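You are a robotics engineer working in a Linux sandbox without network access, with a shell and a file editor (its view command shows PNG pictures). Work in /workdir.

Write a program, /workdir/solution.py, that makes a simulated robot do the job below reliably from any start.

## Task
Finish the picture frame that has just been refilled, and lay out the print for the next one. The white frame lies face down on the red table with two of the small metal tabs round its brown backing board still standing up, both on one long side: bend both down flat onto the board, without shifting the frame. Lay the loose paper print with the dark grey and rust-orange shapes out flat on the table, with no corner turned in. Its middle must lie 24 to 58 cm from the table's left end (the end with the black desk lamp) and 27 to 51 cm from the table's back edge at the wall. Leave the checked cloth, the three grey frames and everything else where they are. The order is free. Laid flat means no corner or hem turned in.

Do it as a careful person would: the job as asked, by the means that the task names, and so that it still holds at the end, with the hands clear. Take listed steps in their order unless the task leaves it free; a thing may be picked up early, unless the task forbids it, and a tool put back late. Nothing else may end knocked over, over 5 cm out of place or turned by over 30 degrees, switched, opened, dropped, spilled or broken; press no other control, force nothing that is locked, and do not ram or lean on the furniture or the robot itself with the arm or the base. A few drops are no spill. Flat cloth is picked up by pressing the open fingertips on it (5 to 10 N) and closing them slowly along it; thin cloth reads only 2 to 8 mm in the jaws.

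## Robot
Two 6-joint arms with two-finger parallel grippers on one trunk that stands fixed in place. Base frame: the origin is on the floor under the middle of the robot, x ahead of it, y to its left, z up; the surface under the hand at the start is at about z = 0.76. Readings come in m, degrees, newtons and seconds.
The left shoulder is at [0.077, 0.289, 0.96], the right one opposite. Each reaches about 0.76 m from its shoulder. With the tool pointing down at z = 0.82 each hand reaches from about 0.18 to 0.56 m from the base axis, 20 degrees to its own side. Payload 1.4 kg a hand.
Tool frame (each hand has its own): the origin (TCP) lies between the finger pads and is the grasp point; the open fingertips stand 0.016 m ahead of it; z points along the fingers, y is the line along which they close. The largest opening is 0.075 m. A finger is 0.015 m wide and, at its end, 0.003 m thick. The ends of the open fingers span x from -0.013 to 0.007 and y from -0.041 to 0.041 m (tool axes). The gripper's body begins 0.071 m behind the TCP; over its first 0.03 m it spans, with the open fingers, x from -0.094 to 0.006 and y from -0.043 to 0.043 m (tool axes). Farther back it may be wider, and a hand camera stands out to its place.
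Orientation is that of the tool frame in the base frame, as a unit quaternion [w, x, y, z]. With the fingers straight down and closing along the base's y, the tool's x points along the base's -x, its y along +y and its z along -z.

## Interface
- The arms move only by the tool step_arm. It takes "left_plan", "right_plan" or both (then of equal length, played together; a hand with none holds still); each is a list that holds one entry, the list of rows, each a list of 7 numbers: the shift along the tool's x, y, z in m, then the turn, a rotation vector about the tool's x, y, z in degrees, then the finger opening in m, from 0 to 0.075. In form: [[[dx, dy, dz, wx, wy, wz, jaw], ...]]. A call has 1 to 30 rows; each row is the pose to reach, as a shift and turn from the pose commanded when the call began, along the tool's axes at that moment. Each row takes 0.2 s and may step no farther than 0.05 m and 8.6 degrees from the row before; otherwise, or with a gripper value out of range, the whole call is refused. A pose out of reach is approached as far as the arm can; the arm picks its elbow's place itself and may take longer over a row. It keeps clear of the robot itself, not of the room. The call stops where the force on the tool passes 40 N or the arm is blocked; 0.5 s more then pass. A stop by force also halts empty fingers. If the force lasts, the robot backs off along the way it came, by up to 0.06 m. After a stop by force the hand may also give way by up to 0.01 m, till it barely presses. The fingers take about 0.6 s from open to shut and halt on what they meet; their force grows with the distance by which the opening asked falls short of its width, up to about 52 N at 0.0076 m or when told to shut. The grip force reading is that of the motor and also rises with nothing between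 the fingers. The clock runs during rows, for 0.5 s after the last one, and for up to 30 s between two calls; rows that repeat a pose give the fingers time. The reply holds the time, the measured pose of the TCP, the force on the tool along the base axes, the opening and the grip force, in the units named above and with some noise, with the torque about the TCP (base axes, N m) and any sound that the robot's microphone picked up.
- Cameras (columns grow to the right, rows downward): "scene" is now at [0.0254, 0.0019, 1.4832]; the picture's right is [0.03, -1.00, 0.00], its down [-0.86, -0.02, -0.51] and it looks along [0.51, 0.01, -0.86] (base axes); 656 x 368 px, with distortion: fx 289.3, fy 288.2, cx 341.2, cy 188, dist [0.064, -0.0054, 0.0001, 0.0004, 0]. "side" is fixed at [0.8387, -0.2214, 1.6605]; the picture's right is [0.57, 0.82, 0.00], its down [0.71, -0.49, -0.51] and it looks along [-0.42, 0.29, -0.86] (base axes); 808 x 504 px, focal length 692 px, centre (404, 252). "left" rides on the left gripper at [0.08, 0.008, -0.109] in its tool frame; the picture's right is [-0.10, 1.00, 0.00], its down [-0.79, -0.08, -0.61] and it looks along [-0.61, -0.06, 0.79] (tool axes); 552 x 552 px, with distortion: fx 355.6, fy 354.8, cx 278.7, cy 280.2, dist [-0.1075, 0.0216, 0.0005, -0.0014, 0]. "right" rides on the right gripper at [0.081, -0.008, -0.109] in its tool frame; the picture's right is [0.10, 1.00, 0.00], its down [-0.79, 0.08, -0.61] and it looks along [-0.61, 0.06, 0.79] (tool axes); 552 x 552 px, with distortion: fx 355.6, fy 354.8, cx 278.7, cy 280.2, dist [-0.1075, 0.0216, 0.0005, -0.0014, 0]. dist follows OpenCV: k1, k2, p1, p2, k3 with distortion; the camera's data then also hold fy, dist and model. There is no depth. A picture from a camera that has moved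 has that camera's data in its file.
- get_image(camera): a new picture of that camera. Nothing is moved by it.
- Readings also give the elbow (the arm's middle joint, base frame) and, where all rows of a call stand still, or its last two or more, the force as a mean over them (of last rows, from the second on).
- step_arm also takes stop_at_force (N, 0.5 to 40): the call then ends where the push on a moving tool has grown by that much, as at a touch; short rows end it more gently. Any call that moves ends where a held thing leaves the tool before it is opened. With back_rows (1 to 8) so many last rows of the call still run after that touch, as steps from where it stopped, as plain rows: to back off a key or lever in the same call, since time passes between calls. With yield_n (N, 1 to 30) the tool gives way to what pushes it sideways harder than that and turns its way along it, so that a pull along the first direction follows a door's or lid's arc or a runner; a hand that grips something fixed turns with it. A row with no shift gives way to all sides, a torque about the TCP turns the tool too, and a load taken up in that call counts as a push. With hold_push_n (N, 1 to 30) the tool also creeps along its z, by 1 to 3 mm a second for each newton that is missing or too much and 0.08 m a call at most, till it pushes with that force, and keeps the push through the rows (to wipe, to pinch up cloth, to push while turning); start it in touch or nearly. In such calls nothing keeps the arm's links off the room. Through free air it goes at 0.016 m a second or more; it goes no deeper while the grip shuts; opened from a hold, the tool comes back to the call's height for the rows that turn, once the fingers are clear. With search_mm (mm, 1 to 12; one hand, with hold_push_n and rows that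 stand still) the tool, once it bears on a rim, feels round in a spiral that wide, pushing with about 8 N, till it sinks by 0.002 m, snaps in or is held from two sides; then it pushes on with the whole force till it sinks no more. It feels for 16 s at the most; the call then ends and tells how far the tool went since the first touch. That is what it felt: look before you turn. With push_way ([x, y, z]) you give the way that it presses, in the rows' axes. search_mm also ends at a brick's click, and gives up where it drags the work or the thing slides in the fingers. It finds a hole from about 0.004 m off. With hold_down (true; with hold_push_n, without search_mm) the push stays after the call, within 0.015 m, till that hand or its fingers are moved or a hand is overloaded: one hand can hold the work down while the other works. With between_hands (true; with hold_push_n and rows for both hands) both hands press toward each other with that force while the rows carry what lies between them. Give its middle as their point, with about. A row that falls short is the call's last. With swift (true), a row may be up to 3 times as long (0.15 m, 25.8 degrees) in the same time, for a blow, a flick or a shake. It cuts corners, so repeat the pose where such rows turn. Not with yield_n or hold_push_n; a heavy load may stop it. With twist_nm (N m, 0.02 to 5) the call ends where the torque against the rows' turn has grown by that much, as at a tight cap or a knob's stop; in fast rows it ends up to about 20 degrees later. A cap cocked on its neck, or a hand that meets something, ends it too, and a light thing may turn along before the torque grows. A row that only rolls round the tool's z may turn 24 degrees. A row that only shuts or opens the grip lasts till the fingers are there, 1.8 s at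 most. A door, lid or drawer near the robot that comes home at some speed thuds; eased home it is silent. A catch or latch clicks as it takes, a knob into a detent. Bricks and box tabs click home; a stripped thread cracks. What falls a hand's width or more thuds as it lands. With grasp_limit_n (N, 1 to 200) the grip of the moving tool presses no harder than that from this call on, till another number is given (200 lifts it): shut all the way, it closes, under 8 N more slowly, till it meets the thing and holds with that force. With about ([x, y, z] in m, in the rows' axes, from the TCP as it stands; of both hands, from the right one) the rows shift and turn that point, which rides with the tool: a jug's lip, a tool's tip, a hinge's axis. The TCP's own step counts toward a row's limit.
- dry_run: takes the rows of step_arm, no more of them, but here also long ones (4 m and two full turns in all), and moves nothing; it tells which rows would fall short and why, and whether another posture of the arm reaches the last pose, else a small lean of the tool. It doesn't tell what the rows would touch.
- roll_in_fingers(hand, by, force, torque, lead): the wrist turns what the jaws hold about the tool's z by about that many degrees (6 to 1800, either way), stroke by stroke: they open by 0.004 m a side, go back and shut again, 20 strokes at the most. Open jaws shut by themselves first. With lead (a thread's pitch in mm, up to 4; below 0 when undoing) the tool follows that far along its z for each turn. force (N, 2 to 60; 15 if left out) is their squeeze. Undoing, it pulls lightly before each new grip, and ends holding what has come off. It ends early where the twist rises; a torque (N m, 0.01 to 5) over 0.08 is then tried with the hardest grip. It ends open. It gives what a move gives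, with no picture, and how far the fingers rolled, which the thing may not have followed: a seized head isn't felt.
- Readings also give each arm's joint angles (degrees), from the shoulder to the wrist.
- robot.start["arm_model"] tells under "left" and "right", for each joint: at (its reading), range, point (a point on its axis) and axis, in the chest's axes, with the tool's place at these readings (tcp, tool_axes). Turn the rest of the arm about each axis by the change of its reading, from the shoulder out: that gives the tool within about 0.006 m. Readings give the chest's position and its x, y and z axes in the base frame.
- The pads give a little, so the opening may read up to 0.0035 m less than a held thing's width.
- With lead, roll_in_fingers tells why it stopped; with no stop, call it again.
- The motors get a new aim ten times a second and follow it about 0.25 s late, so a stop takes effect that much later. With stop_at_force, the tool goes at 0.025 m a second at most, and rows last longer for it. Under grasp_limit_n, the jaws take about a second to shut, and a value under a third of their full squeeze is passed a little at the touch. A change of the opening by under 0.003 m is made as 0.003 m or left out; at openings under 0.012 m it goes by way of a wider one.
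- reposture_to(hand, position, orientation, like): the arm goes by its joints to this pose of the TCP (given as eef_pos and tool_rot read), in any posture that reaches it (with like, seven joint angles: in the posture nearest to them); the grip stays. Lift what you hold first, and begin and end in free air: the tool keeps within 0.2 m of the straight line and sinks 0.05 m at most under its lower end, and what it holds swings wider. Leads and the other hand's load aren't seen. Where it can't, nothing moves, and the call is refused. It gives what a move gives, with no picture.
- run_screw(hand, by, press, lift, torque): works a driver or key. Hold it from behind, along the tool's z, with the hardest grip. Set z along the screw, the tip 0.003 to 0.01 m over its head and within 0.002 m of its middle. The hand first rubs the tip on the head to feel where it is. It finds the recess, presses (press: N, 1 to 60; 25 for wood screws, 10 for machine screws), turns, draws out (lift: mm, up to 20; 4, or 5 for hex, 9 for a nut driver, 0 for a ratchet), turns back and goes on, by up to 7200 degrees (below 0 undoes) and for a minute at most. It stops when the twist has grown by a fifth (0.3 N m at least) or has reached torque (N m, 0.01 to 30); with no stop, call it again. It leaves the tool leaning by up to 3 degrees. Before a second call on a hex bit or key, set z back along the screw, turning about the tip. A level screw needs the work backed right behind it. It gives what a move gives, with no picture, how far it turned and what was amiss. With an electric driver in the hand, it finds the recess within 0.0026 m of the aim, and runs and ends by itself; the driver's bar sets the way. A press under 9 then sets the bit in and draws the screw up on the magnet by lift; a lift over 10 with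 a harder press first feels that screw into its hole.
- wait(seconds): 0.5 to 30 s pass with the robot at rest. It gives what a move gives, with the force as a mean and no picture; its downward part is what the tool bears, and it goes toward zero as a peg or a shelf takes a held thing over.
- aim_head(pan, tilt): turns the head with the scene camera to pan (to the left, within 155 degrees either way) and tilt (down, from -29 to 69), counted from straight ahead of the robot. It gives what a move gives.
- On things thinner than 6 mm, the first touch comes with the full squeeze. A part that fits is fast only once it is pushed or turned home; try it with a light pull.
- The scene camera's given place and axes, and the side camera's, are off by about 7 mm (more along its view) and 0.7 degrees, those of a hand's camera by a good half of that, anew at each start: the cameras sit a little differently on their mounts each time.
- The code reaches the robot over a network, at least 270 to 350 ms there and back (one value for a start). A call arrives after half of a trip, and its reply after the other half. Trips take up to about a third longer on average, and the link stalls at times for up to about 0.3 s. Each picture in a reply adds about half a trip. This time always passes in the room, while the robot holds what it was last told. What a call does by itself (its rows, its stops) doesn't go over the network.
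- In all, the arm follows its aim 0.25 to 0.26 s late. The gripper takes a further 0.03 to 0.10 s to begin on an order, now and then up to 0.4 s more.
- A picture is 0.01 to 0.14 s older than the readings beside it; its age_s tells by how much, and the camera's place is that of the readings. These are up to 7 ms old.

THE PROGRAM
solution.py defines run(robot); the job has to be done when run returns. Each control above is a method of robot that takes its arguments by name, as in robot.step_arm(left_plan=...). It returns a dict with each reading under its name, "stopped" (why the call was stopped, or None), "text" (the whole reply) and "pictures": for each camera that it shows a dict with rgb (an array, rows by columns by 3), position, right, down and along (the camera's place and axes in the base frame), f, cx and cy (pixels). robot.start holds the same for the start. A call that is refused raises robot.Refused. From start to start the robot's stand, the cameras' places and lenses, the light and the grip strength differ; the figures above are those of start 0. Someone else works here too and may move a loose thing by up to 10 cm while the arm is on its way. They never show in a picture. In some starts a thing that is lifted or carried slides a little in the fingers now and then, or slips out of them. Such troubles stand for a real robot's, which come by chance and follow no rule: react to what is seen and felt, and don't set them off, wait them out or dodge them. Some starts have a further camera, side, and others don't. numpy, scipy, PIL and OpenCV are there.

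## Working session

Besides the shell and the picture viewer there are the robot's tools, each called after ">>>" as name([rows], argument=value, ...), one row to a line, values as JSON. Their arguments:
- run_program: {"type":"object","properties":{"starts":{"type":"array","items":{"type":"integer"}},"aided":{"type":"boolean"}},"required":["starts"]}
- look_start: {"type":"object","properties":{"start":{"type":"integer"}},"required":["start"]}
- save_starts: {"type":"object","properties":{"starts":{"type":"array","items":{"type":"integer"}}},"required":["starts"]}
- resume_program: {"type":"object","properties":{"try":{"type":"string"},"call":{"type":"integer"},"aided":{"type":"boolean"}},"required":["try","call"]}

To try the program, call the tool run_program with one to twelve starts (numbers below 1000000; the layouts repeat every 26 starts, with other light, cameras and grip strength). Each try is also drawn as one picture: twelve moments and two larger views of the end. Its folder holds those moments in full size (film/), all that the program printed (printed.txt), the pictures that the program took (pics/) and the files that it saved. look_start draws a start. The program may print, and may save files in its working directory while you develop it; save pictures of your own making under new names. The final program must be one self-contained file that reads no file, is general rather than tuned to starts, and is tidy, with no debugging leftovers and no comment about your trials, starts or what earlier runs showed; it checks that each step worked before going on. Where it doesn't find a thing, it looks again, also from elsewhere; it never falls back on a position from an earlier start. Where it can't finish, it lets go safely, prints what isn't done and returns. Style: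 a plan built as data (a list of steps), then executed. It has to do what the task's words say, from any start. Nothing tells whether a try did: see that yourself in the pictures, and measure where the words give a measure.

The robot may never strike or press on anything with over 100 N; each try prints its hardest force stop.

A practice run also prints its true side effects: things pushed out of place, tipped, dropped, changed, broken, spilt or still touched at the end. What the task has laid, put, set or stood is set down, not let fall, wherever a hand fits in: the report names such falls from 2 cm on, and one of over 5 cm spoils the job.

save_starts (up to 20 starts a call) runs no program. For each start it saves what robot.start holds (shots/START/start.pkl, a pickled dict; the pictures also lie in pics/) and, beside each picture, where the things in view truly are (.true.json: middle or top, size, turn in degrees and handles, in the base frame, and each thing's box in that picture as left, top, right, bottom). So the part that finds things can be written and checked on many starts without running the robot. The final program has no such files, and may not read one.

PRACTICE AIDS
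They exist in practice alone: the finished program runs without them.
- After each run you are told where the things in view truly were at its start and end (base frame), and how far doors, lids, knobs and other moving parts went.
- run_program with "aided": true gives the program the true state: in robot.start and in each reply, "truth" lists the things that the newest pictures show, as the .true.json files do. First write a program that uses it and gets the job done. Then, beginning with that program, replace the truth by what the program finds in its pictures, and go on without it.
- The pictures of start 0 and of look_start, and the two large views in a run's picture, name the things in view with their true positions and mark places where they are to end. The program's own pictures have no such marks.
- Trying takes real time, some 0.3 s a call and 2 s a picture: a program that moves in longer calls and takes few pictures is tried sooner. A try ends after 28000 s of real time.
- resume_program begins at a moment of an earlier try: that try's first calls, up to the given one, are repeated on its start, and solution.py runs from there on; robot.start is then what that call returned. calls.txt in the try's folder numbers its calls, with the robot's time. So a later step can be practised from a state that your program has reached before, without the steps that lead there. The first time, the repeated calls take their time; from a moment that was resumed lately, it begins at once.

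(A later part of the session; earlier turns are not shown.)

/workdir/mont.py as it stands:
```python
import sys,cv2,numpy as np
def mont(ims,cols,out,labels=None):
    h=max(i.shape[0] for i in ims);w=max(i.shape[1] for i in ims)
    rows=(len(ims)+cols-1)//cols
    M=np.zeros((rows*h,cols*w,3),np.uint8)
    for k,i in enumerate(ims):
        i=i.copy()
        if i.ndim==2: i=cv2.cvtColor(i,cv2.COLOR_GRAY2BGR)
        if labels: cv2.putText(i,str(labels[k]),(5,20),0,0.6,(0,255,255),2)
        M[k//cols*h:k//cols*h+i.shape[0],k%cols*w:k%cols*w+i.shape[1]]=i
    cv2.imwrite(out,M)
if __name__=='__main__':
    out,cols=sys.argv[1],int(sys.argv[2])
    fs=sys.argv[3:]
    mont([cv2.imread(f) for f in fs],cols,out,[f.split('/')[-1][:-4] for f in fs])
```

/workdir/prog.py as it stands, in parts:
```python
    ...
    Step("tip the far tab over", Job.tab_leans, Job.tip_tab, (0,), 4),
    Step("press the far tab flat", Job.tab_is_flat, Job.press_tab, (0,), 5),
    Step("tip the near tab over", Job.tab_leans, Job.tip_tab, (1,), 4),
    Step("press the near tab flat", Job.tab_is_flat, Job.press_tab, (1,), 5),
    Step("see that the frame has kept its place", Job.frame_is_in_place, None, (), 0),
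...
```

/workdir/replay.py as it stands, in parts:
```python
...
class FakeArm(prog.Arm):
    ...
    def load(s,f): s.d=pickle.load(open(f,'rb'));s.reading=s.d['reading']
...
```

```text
truly, at the end (base frame, m): rust abstract print middle [0.625, 0.258, 0.76], its own corners [[0.493, 0.383, 0.76], [0.463, 0.175, 0.76], [0.757, 0.133, 0.76], [0.787, 0.341, 0.761]], 100% lying open; near left table part top [0.615, 0.32, 0.76], turned -90.0 degrees; white frame lower left tab middle [0.376, -0.24, 0.772], turned to -0.0 degrees (shut 0.0, open 92.0); white frame bottom tab middle [0.306, -0.341, 0.772], turned to -0.0 degrees (shut 0.0, open 92.0); white frame lower right tab middle [0.376, -0.441, 0.772], turned to -0.0 degrees (shut 0.0, open 92.0); white frame backing board middle [0.451, -0.341, 0.77], turned -90.0 degrees; white picture frame middle [0.451, -0.341, 0.768], turned -90.0 degrees; left table drawer middle [0.447, 0.39, 0.671], slid to 0.0 (shut 0.0, open 0.34); white frame hanger ring middle [0.568, -0.34, 0.773], turned to -0.0 degrees (shut 0.0, open 165.0); white frame top tab middle [0.595, -0.385, 0.772], turned to -0.0 degrees (shut 0.0, open 92.0); spray bottle middle [0.53, 0.65, 0.895], turned -80.0 degrees; dry-wipe marker middle [0.576, 0.546, 0.769], turned -108.0 degrees
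truly, parts that move: white frame lower left tab turns from 0 (shut) to 92 (open) degrees: 90 at the start, -0 to 90.2 on the way, -0 at the end; white frame bottom tab turns from 0 (shut) to 92 (open) degrees: -0 at the start, -0 to -0 on the way, -0 at the end; white frame lower right tab turns from 0 (shut) to 92 (open) degrees: -0 at the start, -0 to -0 on the way, -0 at the end; white frame hanger ring turns from 0 (shut) to 165 (open) degrees: -0 at the start, -0 to -0 on the way, -0 at the end; right table drawer slides from 0 (shut) to 340 (open) mm: 0 at the start, 0 to 0 on the way, 0 at the end; white frame upper right tab turns from 0 (shut) to 92 (open) degrees: -0 at the start, -0 to -0 on the way, -0 at the end; white frame top tab turns from 0 (shut) to 92 (open) degrees: -0 at the start, -0 to -0 on the way, -0 at the end; left table drawer slides from 0 (shut) to 340 (open) mm: 0 at the start, 0 to 0 on the way, 0 at the end
Done.

start 2003: the program ran to its end; ended at 150 s after 105 calls; force stops 0; side effects: none; picture: runs/037_start2003/film.png
truly, at the start (base frame, m): rust abstract print middle [0.611, -0.031, 0.761], its own corners [[0.467, 0.081, 0.761], [0.457, -0.129, 0.761], [0.754, -0.142, 0.761], [0.764, 0.068, 0.761]], 100% lying open; near left table part top [0.515, 0.27, 0.76], turned -90.0 degrees; white frame backing board middle [0.35, -0.39, 0.77], turned -90.0 degrees; white frame pane middle [0.35, -0.39, 0.768], turned -90.0 degrees; white picture frame middle [0.35, -0.39, 0.768], turned -90.0 degrees; checked cloth middle [0.499, -0.182, 0.766], its own corners [[0.564, -0.228, 0.765], [0.581, -0.256, 0.763], [0.586, -0.25, 0.761], [0.502, -0.171, 0.77]], 26% lying open; white frame top tab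 middle [0.494, -0.435, 0.772], turned to -0.0 degrees (shut 0.0, open 92.0); white frame upper right tab middle [0.425, -0.49, 0.772], turned to -0.0 degrees (shut 0.0, open 92.0)
truly, at the end (base frame, m): rust abstract print middle [0.529, 0.215, 0.76], its own corners [[0.383, 0.323, 0.76], [0.378, 0.113, 0.76], [0.675, 0.107, 0.76], [0.68, 0.317, 0.761]], 100% lying open; near left table part top [0.515, 0.27, 0.76], turned -90.0 degrees; white frame upper left tab middle [0.425, -0.29, 0.772], turned to -0.0 degrees (shut 0.0, open 92.0); white frame lower left tab middle [0.275, -0.29, 0.772], turned to -0.0 degrees (shut 0.0, open 92.0); white frame lower right tab middle [0.275, -0.49, 0.772], turned to -0.0 degrees (shut 0.0, open 92.0); white frame bottom tab middle [0.206, -0.39, 0.772], turned to -0.0 degrees (shut 0.0, open 92.0); white frame backing board middle [0.35, -0.391, 0.77], turned -90.0 degrees; white frame pane middle [0.35, -0.39, 0.768], turned -90.0 degrees; white picture frame middle [0.35, -0.39, 0.768], turned -90.0 degrees; white frame upper right tab middle [0.425, -0.49, 0.772], turned to -0.0 degrees (shut 0.0, open 92.0); spray bottle middle [0.43, 0.6, 0.895], turned -80.0 degrees; dry-wipe marker middle [0.476, 0.496, 0.769], turned -108.0 degrees; marker cap middle [0.525, 0.48, 0.769], turned -108.0 degrees; tumbler middle [0.58, 0.51, 0.806], turned -90.0 degrees; checked cloth middle [0.499, -0.182, 0.766], its own corners [[0.564, -0.228, 0.765], [0.581, -0.256, 0.763], [0.586, -0.25, 0.761], [0.502, -0.171, 0.77]], 26% lying open
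truly, parts that move: white frame top tab turns from 0 (shut) to 92 (open) degrees: -0 at the start, -0 to -0 on the way, -0 at the end; white frame upper right tab turns from 0 (shut) to 92 (open) degrees: -0 at the start, -0 to -0 on the way, -0 at the end; spray bottle trigger turns from 0 (shut) to 20 (open) degrees: -0 at the start, -0 to -0 on the way, -0 at the end; white frame lower left tab turns from 0 (shut) to 92 (open) degrees: 90 at the start, -0 to 90 on the way, -0 at the end; white frame bottom tab turns from 0 (shut) to 92 (open) degrees: -0 at the start, -0 to -0 on the way, -0 at the end; white frame lower right tab turns from 0 (shut) to 92 (open) degrees: -0 at the start, -0 to -0 on the way, -0 at the end; white frame hanger ring turns from 0 (shut) to 165 (open) degrees: -0 at the start, -0 to -0 on the way, -0 at the end; white frame upper left tab turns from 0 (shut) to 92 (open) degrees: 90 at the start, -0 to 90 on the way, -0 at the end
Done.

start 2006: the program ran to its end; ended at 133 s after 96 calls; force stops 0; side effects: none; picture: runs/037_start2006/film.png
truly, at the start (base frame, m): rust abstract print middle [0.611, -0.031, 0.761], its own corners [[0.467, 0.081, 0.761], [0.457, -0.129, 0.761], [0.754, -0.142, 0.761], [0.764, 0.068, 0.761]], 100% lying open; near left table part top [0.515, 0.27, 0.76], turned -90.0 degrees; white frame upper left tab middle [0.425, -0.284, 0.779], turned to 90.0 degrees (shut 0.0, open 92.0); white frame backing board middle [0.35, -0.39, 0.77], turned -90.0 degrees; white frame bottom tab middle [0.206, -0.39, 0.772], turned to -0.0 degrees (shut 0.0, open 92.0); white frame pane middle [0.35, -0.39, 0.768], turned -90.0 degrees; white picture frame middle [0.35, -0.39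, 0.768], turned -90.0 degrees; white frame lower right tab middle [0.275, -0.49, 0.772], turned to -0.0 degrees (shut 0.0, open 92.0); checked cloth middle [0.499, -0.182, 0.766], its own corners [[0.564, -0.228, 0.765], [0.581, -0.256, 0.763], [0.586, -0.25, 0.761], [0.502, -0.171, 0.77]], 26% lying open; white frame upper right tab middle [0.425, -0.49, 0.772], turned to -0.0 degrees (shut 0.0, open 92.0); white frame top tab middle [0.494, -0.435, 0.772], turned to -0.0 degrees (shut 0.0, open 92.0)
truly, at the end (base frame, m): rust abstract print middle [0.54, 0.226, 0.76], its own corners [[0.392, 0.332, 0.76], [0.391, 0.122, 0.76], [0.688, 0.121, 0.76], [0.689, 0.331, 0.761]], 100% lying open; near left table part top [0.515, 0.27, 0.76], turned -90.0 degrees; white frame upper left tab middle [0.425, -0.289, 0.772], turned to -0.0 degrees (shut 0.0, open 92.0); white frame lower left tab middle [0.275, -0.289, 0.772], turned to -0.0 degrees (shut 0.0, open 92.0); white frame lower right tab middle [0.275, -0.49, 0.772], turned to -0.0 degrees (shut 0.0, open 92.0); white frame bottom tab middle [0.205, -0.389, 0.772], turned to -0.0 degrees (shut 0.0, open 92.0); white frame backing board middle [0.349, -0.388, 0.77], turned -90.0 degrees; white frame pane middle [0.35, -0.389, 0.768], turned -90.0 degrees; white picture frame middle [0.35, -0.389, 0.768], turned -90.0 degrees; white frame upper right tab middle [0.425, -0.49, 0.772], turned to -0.0 degrees (shut 0.0, open 92.0); spray bottle middle [0.43, 0.6, 0.895], turned -80.0 degrees; dry-wipe marker middle [0.476, 0.496, 0.769], turned -108.0 degrees; marker cap middle [0.525, 0.48, 0.769], turned -108.0 degrees; tumbler middle [0.58, 0.51, 0.806], turned -90.0 degrees; checked cloth middle [0.499, -0.182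, 0.766], its own corners [[0.564, -0.228, 0.765], [0.581, -0.256, 0.763], [0.586, -0.25, 0.761], [0.502, -0.171, 0.77]], 26% lying open
truly, parts that move: white frame upper left tab turns from 0 (shut) to 92 (open) degrees: 90 at the start, -0 to 90 on the way, -0 at the end; white frame bottom tab turns from 0 (shut) to 92 (open) degrees: -0 at the start, -0 to -0 on the way, -0 at the end; white frame lower right tab turns from 0 (shut) to 92 (open) degrees: -0 at the start, -0 to -0 on the way, -0 at the end; white frame upper right tab turns from 0 (shut) to 92 (open) degrees: -0 at the start, -0 to -0 on the way, -0 at the end; white frame top tab turns from 0 (shut) to 92 (open) degrees: -0 at the start, -0 to -0 on the way, -0 at the end; spray bottle trigger turns from 0 (shut) to 20 (open) degrees: -0 at the start, -0 to -0 on the way, -0 at the end; white frame lower left tab turns from 0 (shut) to 92 (open) degrees: 90 at the start, -0 to 90 on the way, -0 at the end; white frame hanger ring turns from 0 (shut) to 165 (open) degrees: -0 at the start, -0 to -0 on the way, -0 at the end
Done.

start 2009: the program ran to its end; ended at 151 s after 108 calls; force stops 0; side effects: none; picture: runs/037_start2009/film.png
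truly, at the start (base frame, m): rust abstract print middle [0.611, -0.031, 0.761], its own corners [[0.467, 0.081, 0.761], [0.457, -0.129, 0.761], [0.754, -0.142, 0.761], [0.764, 0.068, 0.761]], 100% lying open; near left table part top [0.515, 0.27, 0.76], turned -90.0 degrees; white frame upper left tab middle [0.425, -0.284, 0.779], turned to 90.0 degrees (shut 0.0, open 92.0); white frame lower left tab middle [0.275, -0.284, 0.779], turned to 90.0 degrees (shut 0.0, open 92.0); white frame backing board middle [0.35, -0.39, 0.77], turned -90.0 degrees; white frame pane middle [0.35, -0.39, 0.768], turned -90.0 degrees; white picture frame middle [0.35, -0.39, 0.768], turned -90.0 degrees; white frame hanger ring middle [0.467, -0.39, 0.773], turned to -0.0 degrees (shut 0.0, open 165.0); checked cloth middle [0.499, -0.182, 0.766], its own corners [[0.564, -0.228, 0.765], [0.581, -0.256, 0.763], [0.586, -0.25, 0.761], [0.502, -0.171, 0.77]], 26% lying open; white frame top tab middle [0.494, -0.435, 0.772], turned to -0.0 degrees (shut 0.0, open 92.0); white frame upper right tab middle [0.425, -0.49, 0.772], turned to -0.0 degrees (shut 0.0, open 92.0)
truly, at the end (base frame, m): rust abstract print middle [0.557, 0.255, 0.76], its own corners [[0.4, 0.347, 0.76], [0.418, 0.138, 0.76], [0.714, 0.164, 0.76], [0.695, 0.373, 0.761]], 100% lying open; near left table part top [0.515, 0.27, 0.76], turned -90.0 degrees; white frame upper left tab middle [0.425, -0.288, 0.772], turned to -0.0 degrees (shut 0.0, open 92.0); white frame lower left tab middle [0.275, -0.288, 0.772], turned to -0.0 degrees (shut 0.0, open 92.0); white frame lower right tab middle [0.276, -0.489, 0.772], turned to -0.0 degrees (shut 0.0, open 92.0); white frame bottom tab middle [0.206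, -0.389, 0.772], turned to -0.0 degrees (shut 0.0, open 92.0); white frame backing board middle [0.35, -0.388, 0.77], turned -90.0 degrees; white frame pane middle [0.35, -0.388, 0.768], turned -90.0 degrees; white picture frame middle [0.35, -0.388, 0.768], turned -90.0 degrees; white frame upper right tab middle [0.426, -0.488, 0.772], turned to -0.0 degrees (shut 0.0, open 92.0); white frame hanger ring middle [0.467, -0.387, 0.773], turned to -0.0 degrees (shut 0.0, open 165.0); spray bottle middle [0.43, 0.6, 0.895], turned -80.0 degrees; dry-wipe marker middle [0.476, 0.496, 0.769], turned -108.0 degrees; marker cap middle [0.525, 0.48, 0.769], turned -108.0 degrees; tumbler middle [0.58, 0.51, 0.806], turned -90.0 degrees; checked cloth middle [0.499, -0.182, 0.766], its own corners [[0.564, -0.228, 0.765], [0.581, -0.256, 0.763], [0.586, -0.25, 0.761], [0.502, -0.171, 0.77]], 26% lying open
truly, parts that move: white frame upper left tab turns from 0 (shut) to 92 (open) degrees: 90 at the start, -0 to 90.1 on the way, -0 at the end; white frame lower left tab turns from 0 (shut) to 92 (open) degrees: 90 at the start, -0 to 90 on the way, -0 at the end; white frame hanger ring turns from 0 (shut) to 165 (open) degrees: -0 at the start, -0 to -0 on the way, -0 at the end; white frame top tab turns from 0 (shut) to 92 (open) degrees: -0 at the start, -0 to -0 on the way, -0 at the end; white frame upper right tab turns from 0 (shut) to 92 (open) degrees: -0 at the start, -0 to -0 on the way, -0 at the end; spray bottle trigger turns from 0 (shut) to 20 (open) degrees: -0 at the start, -0 to -0 on the way, -0 at the end; white frame bottom tab turns from 0 (shut) to 92 (open) degrees: -0 at the start, -0 to -0 on the way, -0 at the end; white frame lower right tab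 turns from 0 (shut) to 92 (open) degrees: -0 at the start, -0 to -0 on the way, -0 at the end
Done.

start 2017: the program ran to its end; ended at 196 s after 132 calls; force stops 0; side effects: none; picture: runs/037_start2017/film.png
truly, at the start (base frame, m): rust abstract print middle [0.611, -0.031, 0.761], its own corners [[0.467, 0.081, 0.761], [0.457, -0.129, 0.761], [0.754, -0.142, 0.761], [0.764, 0.068, 0.761]], 100% lying open; near left table part top [0.515, 0.27, 0.76], turned -90.0 degrees; white frame backing board middle [0.35, -0.39, 0.77], turned -90.0 degrees; white frame pane middle [0.35, -0.39, 0.768], turned -90.0 degrees; white picture frame middle [0.35, -0.39, 0.768], turned -90.0 degrees; white frame bottom tab middle [0.206, -0.39, 0.772], turned to -0.0 degrees (shut 0.0, open 92.0); white frame hanger ring middle [0.467, -0.39, 0.773], turned to -0.0 degrees (shut 0.0, open 165.0); checked cloth middle [0.499, -0.182, 0.766], its own corners [[0.564, -0.228, 0.765], [0.581, -0.256, 0.763], [0.586, -0.25, 0.761], [0.502, -0.171, 0.77]], 26% lying open; white frame lower right tab middle [0.275, -0.49, 0.772], turned to -0.0 degrees (shut 0.0, open 92.0); white frame top tab middle [0.494, -0.435, 0.772], turned to -0.0 degrees (shut 0.0, open 92.0); white frame upper right tab middle [0.425, -0.49, 0.772], turned to -0.0 degrees (shut 0.0, open 92.0)
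truly, at the end (base frame, m): rust abstract print middle [0.531, 0.202, 0.76], its own corners [[0.382, 0.307, 0.76], [0.382, 0.097, 0.76], [0.679, 0.097, 0.76], [0.679, 0.307, 0.761]], 100% lying open; near left table part top [0.515, 0.27, 0.76], turned -90.0 degrees; white frame upper left tab middle [0.425, -0.29, 0.772], turned to -0.0 degrees (shut 0.0, open 92.0); white frame lower left tab middle [0.275, -0.289, 0.772], turned to -0.0 degrees (shut 0.0, open 92.0); white frame lower right tab middle [0.274, -0.489, 0.772], turned to -0.0 degrees (shut 0.0, open 92.0); white frame bottom tab middle [0.205, -0.388, 0.772], turned to -0.0 degrees (shut 0.0, open 92.0); white frame backing board middle [0.349, -0.389, 0.77], turned -90.0 degrees; white frame pane middle [0.349, -0.389, 0.768], turned -91.0 degrees; white picture frame middle [0.35, -0.389, 0.768], turned -90.0 degrees; white frame upper right tab middle [0.424, -0.49, 0.772], turned to -0.0 degrees (shut 0.0, open 92.0); spray bottle middle [0.43, 0.6, 0.895], turned -80.0 degrees; dry-wipe marker middle [0.476, 0.496, 0.769], turned -108.0 degrees; marker cap middle [0.525, 0.48, 0.769], turned -108.0 degrees; tumbler middle [0.58, 0.51, 0.806], turned -90.0 degrees; checked cloth middle [0.499, -0.182, 0.766], its own corners [[0.564, -0.228, 0.765], [0.581, -0.256, 0.763], [0.586, -0.25, 0.761], [0.502, -0.171, 0.77]], 26% lying open
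truly, parts that move: white frame bottom tab turns from 0 (shut) to 92 (open) degrees: -0 at the start, -0 to -0 on the way, -0 at the end; white frame hanger ring turns from 0 (shut) to 165 (open) degrees: -0 at the start, -0 to -0 on the way, -0 at the end; white frame lower right tab turns from 0 (shut) to 92 (open) degrees: -0 at the start, -0 to -0 on the way, -0 at the end; white frame top tab turns from 0 (shut) to 92 (open) degrees: -0 at the start, -0 to -0 on the way, -0 at the end; white frame upper right tab turns from 0 (shut) to 92 (open) degrees: -0 at the start, -0 to -0 on the way, -0 at the end; spray bottle trigger turns from 0 (shut) to 20 (open) degrees: -0 at the start, -0 to -0 on the way, -0 at the end; white frame lower left tab turns from 0 (shut) to 92 (open) degrees: 90 at the start, -0 to 90 on the way, -0 at the end; white frame upper left tab turns from 0 (shut) to 92 (open) degrees: 90 at the start, -0 to 90 on the way, -0 at the end
Done.

start 2004: the program ran to its end; ended at 163 s after 114 calls; force stops 0; side effects: none; picture: runs/037_start2004/film.png
truly, at the start (base frame, m): rust abstract print middle [0.661, -0.031, 0.761], its own corners [[0.517, 0.081, 0.761], [0.507, -0.129, 0.761], [0.804, -0.142, 0.761], [0.814, 0.068, 0.761]], 100% lying open; near left table part top [0.565, 0.27, 0.76], turned -90.0 degrees; white frame bottom tab middle [0.256, -0.39, 0.772], turned to -0.0 degrees (shut 0.0, open 92.0); white frame backing board middle [0.4, -0.39, 0.77], turned -90.0 degrees; white frame pane middle [0.4, -0.39, 0.768], turned -90.0 degrees; white picture frame middle [0.4, -0.39, 0.768], turned -90.0 degrees; white frame lower right tab middle [0.325, -0.49, 0.772], turned to -0.0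 degrees (shut 0.0, open 92.0); right table drawer middle [0.397, -0.233, 0.671], slid to 0.0 (shut 0.0, open 0.34); white frame hanger ring middle [0.517, -0.39, 0.773], turned to -0.0 degrees (shut 0.0, open 165.0); checked cloth middle [0.549, -0.182, 0.766], its own corners [[0.614, -0.228, 0.765], [0.631, -0.256, 0.763], [0.636, -0.25, 0.761], [0.552, -0.171, 0.77]], 26% lying open; white frame upper right tab middle [0.475, -0.49, 0.772], turned to -0.0 degrees (shut 0.0, open 92.0)
truly, at the end (base frame, m): rust abstract print middle [0.589, 0.229, 0.76], its own corners [[0.447, 0.342, 0.76], [0.435, 0.132, 0.76], [0.731, 0.115, 0.76], [0.743, 0.325, 0.761]], 100% lying open; near left table part top [0.565, 0.27, 0.76], turned -90.0 degrees; white frame upper left tab middle [0.476, -0.289, 0.772], turned to -0.0 degrees (shut 0.0, open 92.0); white frame lower left tab middle [0.326, -0.29, 0.772], turned to -0.0 degrees (shut 0.0, open 92.0); white frame bottom tab middle [0.257, -0.39, 0.772], turned to -0.0 degrees (shut 0.0, open 92.0); white frame lower right tab middle [0.326, -0.491, 0.772], turned to -0.0 degrees (shut 0.0, open 92.0); white frame backing board middle [0.401, -0.389, 0.77], turned -90.0 degrees; white frame pane middle [0.401, -0.389, 0.768], turned -90.0 degrees; white picture frame middle [0.401, -0.39, 0.768], turned -90.0 degrees; white frame upper right tab middle [0.476, -0.49, 0.772], turned to -0.0 degrees (shut 0.0, open 92.0); white frame hanger ring middle [0.517, -0.389, 0.773], turned to -0.0 degrees (shut 0.0, open 165.0); spray bottle middle [0.48, 0.6, 0.895], turned -80.0 degrees; dry-wipe marker middle [0.526, 0.496, 0.769], turned -108.0 degrees; right table drawer middle [0.397, -0.233, 0.671], slid to 0.0 (shut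 0.0, open 0.34); marker cap middle [0.575, 0.48, 0.769], turned -108.0 degrees
truly, parts that move: white frame bottom tab turns from 0 (shut) to 92 (open) degrees: -0 at the start, -0 to -0 on the way, -0 at the end; white frame lower right tab turns from 0 (shut) to 92 (open) degrees: -0 at the start, -0 to -0 on the way, -0 at the end; right table drawer slides from 0 (shut) to 340 (open) mm: 0 at the start, 0 to 0 on the way, 0 at the end; white frame hanger ring turns from 0 (shut) to 165 (open) degrees: -0 at the start, -0 to -0 on the way, -0 at the end; white frame upper right tab turns from 0 (shut) to 92 (open) degrees: -0 at the start, -0 to -0 on the way, -0 at the end; spray bottle trigger turns from 0 (shut) to 20 (open) degrees: -0 at the start, -0 to -0 on the way, -0 at the end; white frame lower left tab turns from 0 (shut) to 92 (open) degrees: 90 at the start, -0 to 90 on the way, -0 at the end; white frame upper left tab turns from 0 (shut) to 92 (open) degrees: 90 at the start, -0 to 90 on the way, -0 at the end
Done.

start 2020: the program ran to its end; ended at 153 s after 110 calls; force stops 0; side effects: none; picture: runs/037_start2020/film.png
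truly, at the start (base frame, m): rust abstract print middle [0.661, -0.031, 0.761], its own corners [[0.517, 0.081, 0.761], [0.507, -0.129, 0.761], [0.804, -0.142, 0.761], [0.814, 0.068, 0.761]], 100% lying open; near left table part top [0.565, 0.27, 0.76], turned -90.0 degrees; white frame upper left tab middle [0.475, -0.284, 0.779], turned to 90.0 degrees (shut 0.0, open 92.0); white frame bottom tab middle [0.256, -0.39, 0.772], turned to -0.0 degrees (shut 0.0, open 92.0); white frame backing board middle [0.4, -0.39, 0.77], turned -90.0 degrees; white frame pane middle [0.4, -0.39, 0.768], turned -90.0 degrees; white picture frame middle [0.4, -0.39, 0.768], turned -90.0 degrees; right table drawer middle [0.397, -0.233, 0.671], slid to 0.0 (shut 0.0, open 0.34); checked cloth middle [0.549, -0.182, 0.766], its own corners [[0.614, -0.228, 0.765], [0.631, -0.256, 0.763], [0.636, -0.25, 0.761], [0.552, -0.171, 0.77]], 26% lying open; white frame lower right tab middle [0.325, -0.49, 0.772], turned to -0.0 degrees (shut 0.0, open 92.0); white frame upper right tab middle [0.475, -0.49, 0.772], turned to -0.0 degrees (shut 0.0, open 92.0); left table drawer middle [0.397, 0.34, 0.671], slid to 0.0 (shut 0.0, open 0.34)
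truly, at the end (base frame, m): rust abstract print middle [0.579, 0.218, 0.76], its own corners [[0.437, 0.332, 0.76], [0.425, 0.123, 0.76], [0.721, 0.105, 0.76], [0.734, 0.314, 0.761]], 100% lying open; near left table part top [0.565, 0.27, 0.76], turned -90.0 degrees; white frame upper left tab middle [0.475, -0.288, 0.772], turned to -0.0 degrees (shut 0.0, open 92.0); white frame lower left tab middle [0.325, -0.289, 0.772], turned to -0.0 degrees (shut 0.0, open 92.0); white frame bottom tab middle [0.256, -0.389, 0.772], turned to -0.0 degrees (shut 0.0, open 92.0); white frame lower right tab middle [0.326, -0.489, 0.772], turned to -0.0 degrees (shut 0.0, open 92.0); white frame backing board middle [0.4, -0.389, 0.77], turned -90.0 degrees; white picture frame middle [0.4, -0.389, 0.768], turned -90.0 degrees; white frame upper right tab middle [0.476, -0.488, 0.772], turned to -0.0 degrees (shut 0.0, open 92.0); spray bottle middle [0.48, 0.6, 0.895], turned -80.0 degrees; left table drawer middle [0.397, 0.34, 0.671], slid to 0.0 (shut 0.0, open 0.34); dry-wipe marker middle [0.526, 0.496, 0.769], turned -108.0 degrees; right table drawer middle [0.397, -0.233, 0.671], slid to 0.0 (shut 0.0, open 0.34); marker cap middle [0.575, 0.48, 0.769], turned -108.0 degrees
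truly, parts that move: white frame upper left tab turns from 0 (shut) to 92 (open) degrees: 90 at the start, -0 to 90.1 on the way, -0 at the end; white frame bottom tab turns from 0 (shut) to 92 (open) degrees: -0 at the start, -0 to -0 on the way, -0 at the end; right table drawer slides from 0 (shut) to 340 (open) mm: 0 at the start, 0 to 0 on the way, 0 at the end; white frame lower right tab turns from 0 (shut) to 92 (open) degrees: -0 at the start, -0 to -0 on the way, -0 at the end; white frame upper right tab turns from 0 (shut) to 92 (open) degrees: -0 at the start, -0 to -0 on the way, -0 at the end; left table drawer slides from 0 (shut) to 340 (open) mm: 0 at the start, 0 to 0 on the way, 0 at the end; spray bottle trigger turns from 0 (shut) to 20 (open) degrees: -0 at the start, -0 to -0 on the way, -0 at the end; white frame lower left tab turns from 0 (shut) to 92 (open) degrees: 90 at the start, -0 to 90.2 on the way, -0 at the end
Done.

start 2024: the program ran to its end; ended at 144 s after 110 calls; force stops 0; side effects: none; picture: runs/037_start2024/film.png
truly, at the start (base frame, m): rust abstract print middle [0.661, -0.031, 0.761], its own corners [[0.517, 0.081, 0.761], [0.507, -0.129, 0.761], [0.804, -0.142, 0.761], [0.814, 0.068, 0.761]], 100% lying open; near left table part top [0.565, 0.27, 0.76], turned -90.0 degrees; white frame bottom tab middle [0.256, -0.39, 0.772], turned to -0.0 degrees (shut 0.0, open 92.0); white frame backing board middle [0.4, -0.39, 0.77], turned -90.0 degrees; white frame pane middle [0.4, -0.39, 0.768], turned -90.0 degrees; white picture frame middle [0.4, -0.39, 0.768], turned -90.0 degrees; white frame lower right tab middle [0.325, -0.49, 0.772], turned to -0.0 degrees (shut 0.0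, open 92.0); right table drawer middle [0.397, -0.233, 0.671], slid to 0.0 (shut 0.0, open 0.34); white frame upper right tab middle [0.475, -0.49, 0.772], turned to -0.0 degrees (shut 0.0, open 92.0); checked cloth middle [0.549, -0.182, 0.766], its own corners [[0.614, -0.228, 0.765], [0.631, -0.256, 0.763], [0.636, -0.25, 0.761], [0.552, -0.171, 0.77]], 26% lying open
truly, at the end (base frame, m): rust abstract print middle [0.58, 0.226, 0.76], its own corners [[0.441, 0.343, 0.76], [0.424, 0.134, 0.76], [0.72, 0.11, 0.76], [0.737, 0.319, 0.761]], 100% lying open; near left table part top [0.565, 0.27, 0.76], turned -90.0 degrees; white frame upper left tab middle [0.475, -0.289, 0.772], turned to -0.0 degrees (shut 0.0, open 92.0); white frame lower left tab middle [0.325, -0.288, 0.772], turned to -0.0 degrees (shut 0.0, open 92.0); white frame bottom tab middle [0.256, -0.389, 0.772], turned to -0.0 degrees (shut 0.0, open 92.0); white frame lower right tab middle [0.325, -0.489, 0.772], turned to -0.0 degrees (shut 0.0, open 92.0); white frame backing board middle [0.4, -0.388, 0.77], turned -90.0 degrees; white frame pane middle [0.4, -0.388, 0.768], turned -90.0 degrees; white picture frame middle [0.4, -0.389, 0.768], turned -90.0 degrees; white frame upper right tab middle [0.475, -0.489, 0.772], turned to -0.0 degrees (shut 0.0, open 92.0); spray bottle middle [0.48, 0.6, 0.895], turned -80.0 degrees; dry-wipe marker middle [0.526, 0.496, 0.769], turned -108.0 degrees; right table drawer middle [0.397, -0.233, 0.671], slid to 0.0 (shut 0.0, open 0.34); marker cap middle [0.575, 0.48, 0.769], turned -108.0 degrees
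truly, parts that move: white frame bottom tab turns from 0 (shut) to 92 (open) degrees: -0 at the start, -0 to -0 on the way, -0 at the end; white frame lower right tab turns from 0 (shut) to 92 (open) degrees: -0 at the start, -0 to -0 on the way, -0 at the end; right table drawer slides from 0 (shut) to 340 (open) mm: 0 at the start, 0 to 0 on the way, 0 at the end; white frame upper right tab turns from 0 (shut) to 92 (open) degrees: -0 at the start, -0 to -0 on the way, -0 at the end; spray bottle trigger turns from 0 (shut) to 20 (open) degrees: -0 at the start, -0 to -0 on the way, -0 at the end; white frame lower left tab turns from 0 (shut) to 92 (open) degrees: 90 at the start, -0 to 90 on the way, -0 at the end; white frame top tab turns from 0 (shut) to 92 (open) degrees: -0 at the start, -0 to -0 on the way, -0 at the end; white frame hanger ring turns from 0 (shut) to 165 (open) degrees: -0 at the start, -0 to -0 on the way, -0 at the end
Done.

start 2014: the program ran to its end; ended at 141 s after 96 calls; force stops 0; side effects: none; picture: runs/037_start2014/film.png
truly, at the start (base frame, m): rust abstract print middle [0.711, 0.019, 0.761], its own corners [[0.567, 0.131, 0.761], [0.557, -0.079, 0.761], [0.854, -0.092, 0.761], [0.864, 0.118, 0.761]], 100% lying open; near left table part top [0.615, 0.32, 0.76], turned -90.0 degrees; white frame lower left tab middle [0.375, -0.234, 0.779], turned to 90.0 degrees (shut 0.0, open 92.0); white frame bottom tab middle [0.306, -0.34, 0.772], turned to -0.0 degrees (shut 0.0, open 92.0); white frame backing board middle [0.45, -0.34, 0.77], turned -90.0 degrees; white frame pane middle [0.45, -0.34, 0.768], turned -90.0 degrees; white picture frame middle [0.45, -0.34, 0.768], turned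 -90.0 degrees; white frame lower right tab middle [0.375, -0.44, 0.772], turned to -0.0 degrees (shut 0.0, open 92.0); right table drawer middle [0.447, -0.183, 0.671], slid to 0.0 (shut 0.0, open 0.34); checked cloth middle [0.599, -0.132, 0.766], its own corners [[0.664, -0.178, 0.765], [0.681, -0.206, 0.763], [0.686, -0.2, 0.761], [0.602, -0.121, 0.77]], 26% lying open; white frame upper right tab middle [0.525, -0.44, 0.772], turned to -0.0 degrees (shut 0.0, open 92.0)
truly, at the end (base frame, m): rust abstract print middle [0.639, 0.28, 0.76], its own corners [[0.491, 0.387, 0.76], [0.489, 0.177, 0.76], [0.786, 0.174, 0.76], [0.788, 0.384, 0.761]], 100% lying open; near left table part top [0.615, 0.32, 0.76], turned -90.0 degrees; white frame lower left tab middle [0.376, -0.24, 0.772], turned to -0.0 degrees (shut 0.0, open 92.0); white frame bottom tab middle [0.306, -0.341, 0.772], turned to -0.0 degrees (shut 0.0, open 92.0); white frame backing board middle [0.45, -0.34, 0.77], turned -90.0 degrees; white picture frame middle [0.45, -0.341, 0.768], turned -90.0 degrees; left table drawer middle [0.447, 0.39, 0.671], slid to 0.0 (shut 0.0, open 0.34); spray bottle middle [0.53, 0.65, 0.895], turned -80.0 degrees; dry-wipe marker middle [0.576, 0.546, 0.769], turned -108.0 degrees
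truly, parts that move: white frame lower left tab turns from 0 (shut) to 92 (open) degrees: 90 at the start, -0 to 90 on the way, -0 at the end; white frame bottom tab turns from 0 (shut) to 92 (open) degrees: -0 at the start, -0 to -0 on the way, -0 at the end; white frame lower right tab turns from 0 (shut) to 92 (open) degrees: -0 at the start, -0 to -0 on the way, -0 at the end; right table drawer slides from 0 (shut) to 340 (open) mm: 0 at the start, 0 to 0 on the way, 0 at the end; white frame upper right tab turns from 0 (shut) to 92 (open) degrees: -0 at the start, -0 to -0 on the way, -0 at the end; left table drawer slides from 0 (shut) to 340 (open) mm: 0 at the start, 0 to 0 on the way, 0 at the end; spray bottle trigger turns from 0 (shut) to 20 (open) degrees: -0 at the start, -0 to -0 on the way, -0 at the end; white frame top tab turns from 0 (shut) to 92 (open) degrees: -0 at the start, -0 to -0 on the way, -0 at the end
Done.
```

```bash
cd /workdir; head -5 runs/037_start2017/calls.txt | cut -c1-200; ls runs/037_start2002/pics | tr '\n' ' ' | sed 's/[0-9]*_[a-z]*.json //g'; for s in 2002 2008 2011 2014 2017 2004 2003 2005 2006 2009 2020 2024; do echo; echo $s; cut -c1-60 runs/037_start$s/calls.txt | awk '{printf "%s ", $0}' | head -c 0; grep -c hold_push runs/037_start$s/calls.txt; done | tr '\n' ' '
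```

```text
1 2.7 s step_arm
2 5.1 s step_arm
3 6.5 s aim_head
4 6.9 s get_image
5 7.5 s get_image
000_left.png 000_right.png 000_scene.png 000_side.png 005_scene.png 006_scene.png 008_right.png 011_right.png 013_right.png 016_right.png 018_right.png 021_right.png 023_right.png 025_right.png 028_scene.png 030_scene.png 032_scene.png 034_scene.png 036_scene.png 038_scene.png 040_scene.png 042_scene.png 048_right.png 050_right.png 053_right.png 055_right.png 061_right.png 064_right.png 066_right.png 069_right.png 071_right.png 074_scene.png 076_scene.png 078_scene.png 080_scene.png 082_scene.png 084_scene.png 086_scene.png 088_scene.png 093_right.png 095_right.png 098_right.png 100_right.png 106_right.png 109_scene.png 110_scene.png 111_scene.png 114_scene.png 121_scene.png  2002 0  2008 0  2011 0  2014 0  2017 0  2004 0  2003 0  2005 0  2006 0  2009 0  2020 0  2024 0 
```

View /workdir/runs/037_start2002/film.png

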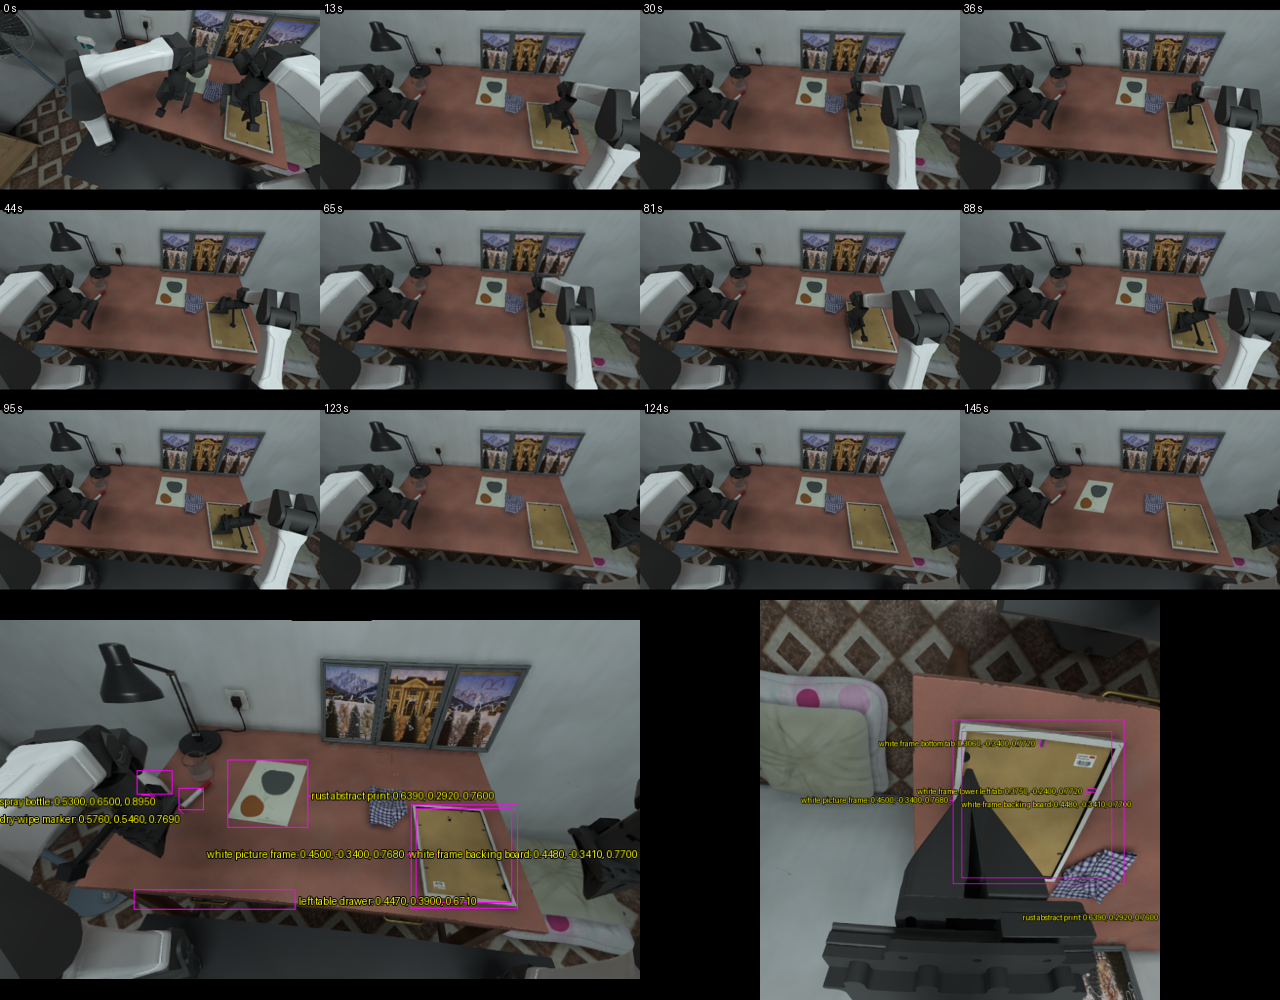

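```bash
cd /workdir && cat > chk.py <<'EOF'
"""sequence of an unaided run from its pictures; last far overview -> v/a.png"""
import sys,glob,json,cv2,numpy as np,re
from mont import mont
ims=[];lab=[]
show=sys.argv[2:]
for run in sorted(glob.glob(f'runs/{sys.argv[1]}*')):
    fs=[f for f in sorted(glob.glob(run+'/pics/*.json')) if not f.split('/')[-1].startswith('000')]
    P=[(f,np.array(json.load(open(f))['position'])) for f in fs]
    R=[p for f,p in P if 'right' in f];y0=R[2][1];xm=(R[2][0]+R[3][0])/2
    seq='';far=None
    for f,p in P:
        if 'scene' in f: seq+='.'
        elif p[1]<y0+0.05:
            seq+='F' if p[0]>xm else 'N'
            if p[0]>xm: far=f
        else: seq+='c'
    print(run[5:],seq)
    if run.split('start')[1] in show:
        im=cv2.imread(far.replace('.json','.png'))[60:300]
        ims.append(cv2.resize(np.clip(im*1.4,0,255).astype(np.uint8),None,fx=1.4,fy=1.4,interpolation=cv2.INTER_CUBIC));lab.append(run.split('start')[1])
if ims: mont(ims,2,'v/a.png',lab)
EOF
python chk.py 037 2002 2008 2011 2014
```

```text
037_start2002 ..NNFNFccc........FcccFNccc........NcccN.....
037_start2003 ..NNFNFccc........FcccFNccc......NcccccN.....
037_start2004 ..NNFNFcccc........FccFNccccc........NcccccN.....
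037_start2005 ..NNFNFccccc........FcccccFNccc......NcccN.....
037_start2006 ..NNFNFccc......FcccFNcccc......NccN.....
037_start2008 ..NNFNFccc......FcccFNccc........NcccN.....
037_start2009 ..NNFNFcccc........FccFNccccc........NccN.....
037_start2011 ..NNFNFcccc........FcccFNccccc........NcccN.....
037_start2014 ..NNFNFccc......FccFNccc.......NcccN.....
037_start2017 ..NNFNFccccccc......FcccFcccccFccFNccc.......NccccN.....
037_start2020 ..NNFNFccc........FcccFNcccc........NccccN.....
037_start2024 ..NNFNFcccc........FcccFNcccc........NcccN.....
```

View /workdir/v/a.png

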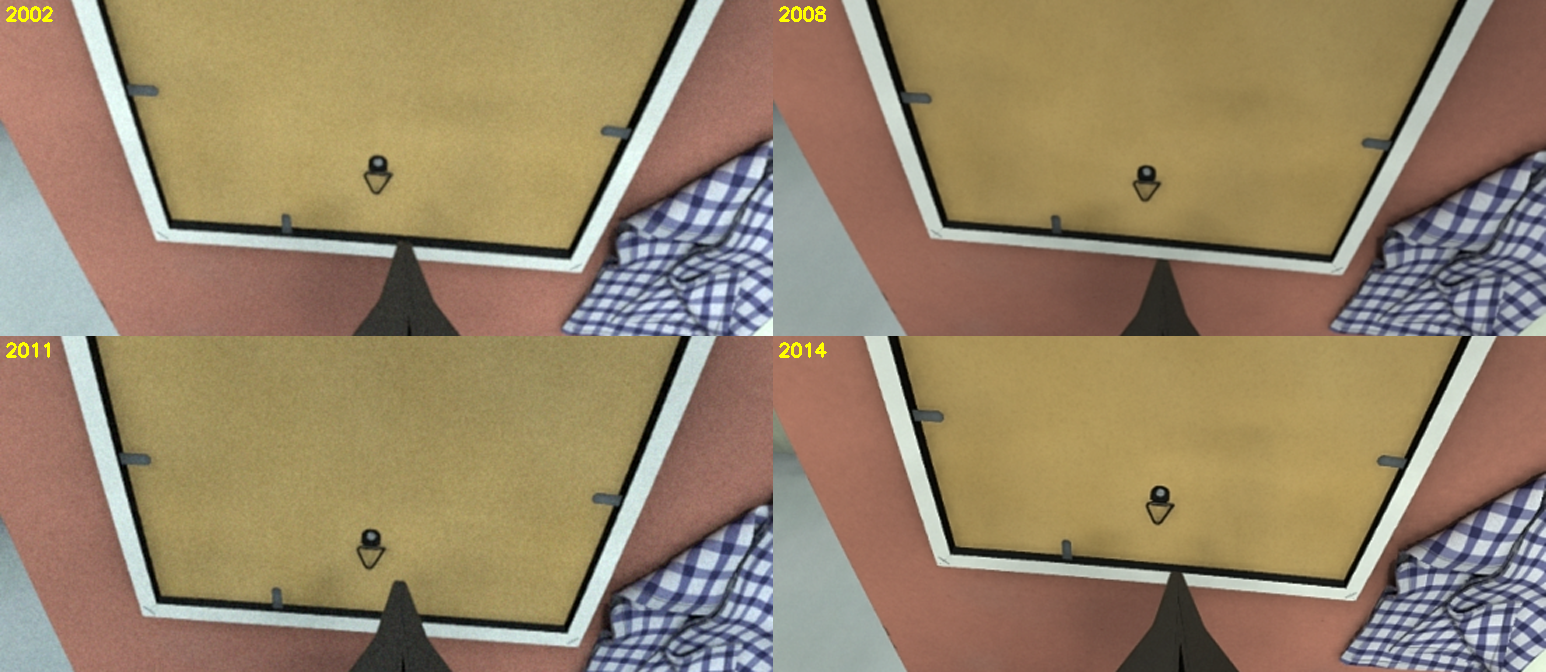

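```bash
cd /workdir && python - <<'EOF'
import glob,json,cv2,numpy as np
from mont import mont
run='runs/037_start2017'
fs=[f for f in sorted(glob.glob(run+'/pics/*_right.png'))][1:]
ims=[];lab=[]
for f in fs[12:26]:
    p=np.array(json.load(open(f.replace('.png','.json')))['position']);print(f[-13:],p.round(4))
    im=cv2.imread(f)
    c=(455,165) if p[1]<-0.35 else (290,235)
    im=im[c[1]-45:c[1]+45,c[0]-45:c[0]+45]
    ims.append(cv2.resize(np.clip(im*1.6,0,255).astype(np.uint8),None,fx=3,fy=3,interpolation=cv2.INTER_CUBIC));lab.append(f[-13:-10])
mont(ims,5,'v/a.png',lab)
EOF
```

```text
053_right.png [ 0.3407 -0.3921  0.9847]
055_right.png [ 0.3261 -0.2984  0.9529]
058_right.png [ 0.3429 -0.3056  0.9168]
060_right.png [ 0.3462 -0.3064  0.9142]
066_right.png [ 0.3464 -0.3957  0.9817]
069_right.png [ 0.3221 -0.3011  0.958 ]
072_right.png [ 0.3428 -0.3042  0.9152]
074_right.png [ 0.3432 -0.3076  0.9112]
077_right.png [ 0.3454 -0.3061  0.9131]
079_right.png [ 0.3434 -0.304   0.912 ]
085_right.png [ 0.3418 -0.3942  0.9826]
088_right.png [ 0.3256 -0.3002  0.9599]
090_right.png [ 0.3454 -0.3065  0.9126]
097_right.png [ 0.3438 -0.3929  0.9827]
```

View /workdir/v/a.png

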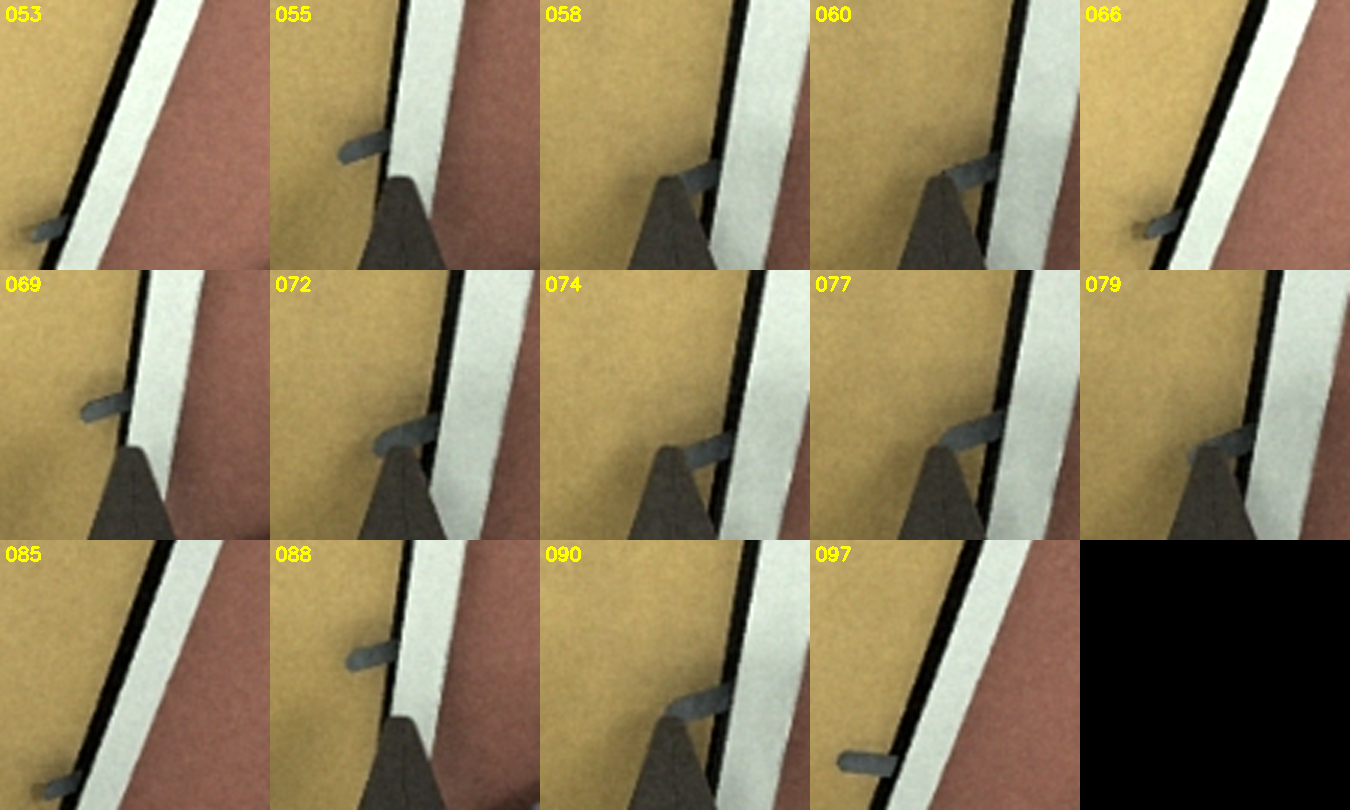

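```bash
cd /workdir && sed -i 's/Job.press_tab, (0,), 5)/Job.press_tab, (0,), 7)/; s/Job.press_tab, (1,), 5)/Job.press_tab, (1,), 7)/; s/^ARM_GIVE = 0.003  *#/ARM_GIVE = 0.003                        #/' prog.py && diff prog.py prog_v8.py; cp prog.py solution.py && cp prog.py prog_v9.py; python -c "print([(s,s%26) for s in (30004,41237,52871,63310,74455,85102,96783,107640,218399,329051,430772,541986)])"
```

```text
43c43
< ARM_GIVE = 0.003                        # how far the arm is wound up for each newton it presses
---
> ARM_GIVE = 0.003                         # how far the arm is wound up for each newton it presses
851c851
<     Step("press the far tab flat", Job.tab_is_flat, Job.press_tab, (0,), 7),
---
>     Step("press the far tab flat", Job.tab_is_flat, Job.press_tab, (0,), 5),
853c853
<     Step("press the near tab flat", Job.tab_is_flat, Job.press_tab, (1,), 7),
---
>     Step("press the near tab flat", Job.tab_is_flat, Job.press_tab, (1,), 5),
[(30004, 0), (41237, 1), (52871, 13), (63310, 0), (74455, 17), (85102, 4), (96783, 11), (107640, 0), (218399, 25), (329051, 21), (430772, 4), (541986, 16)]
```

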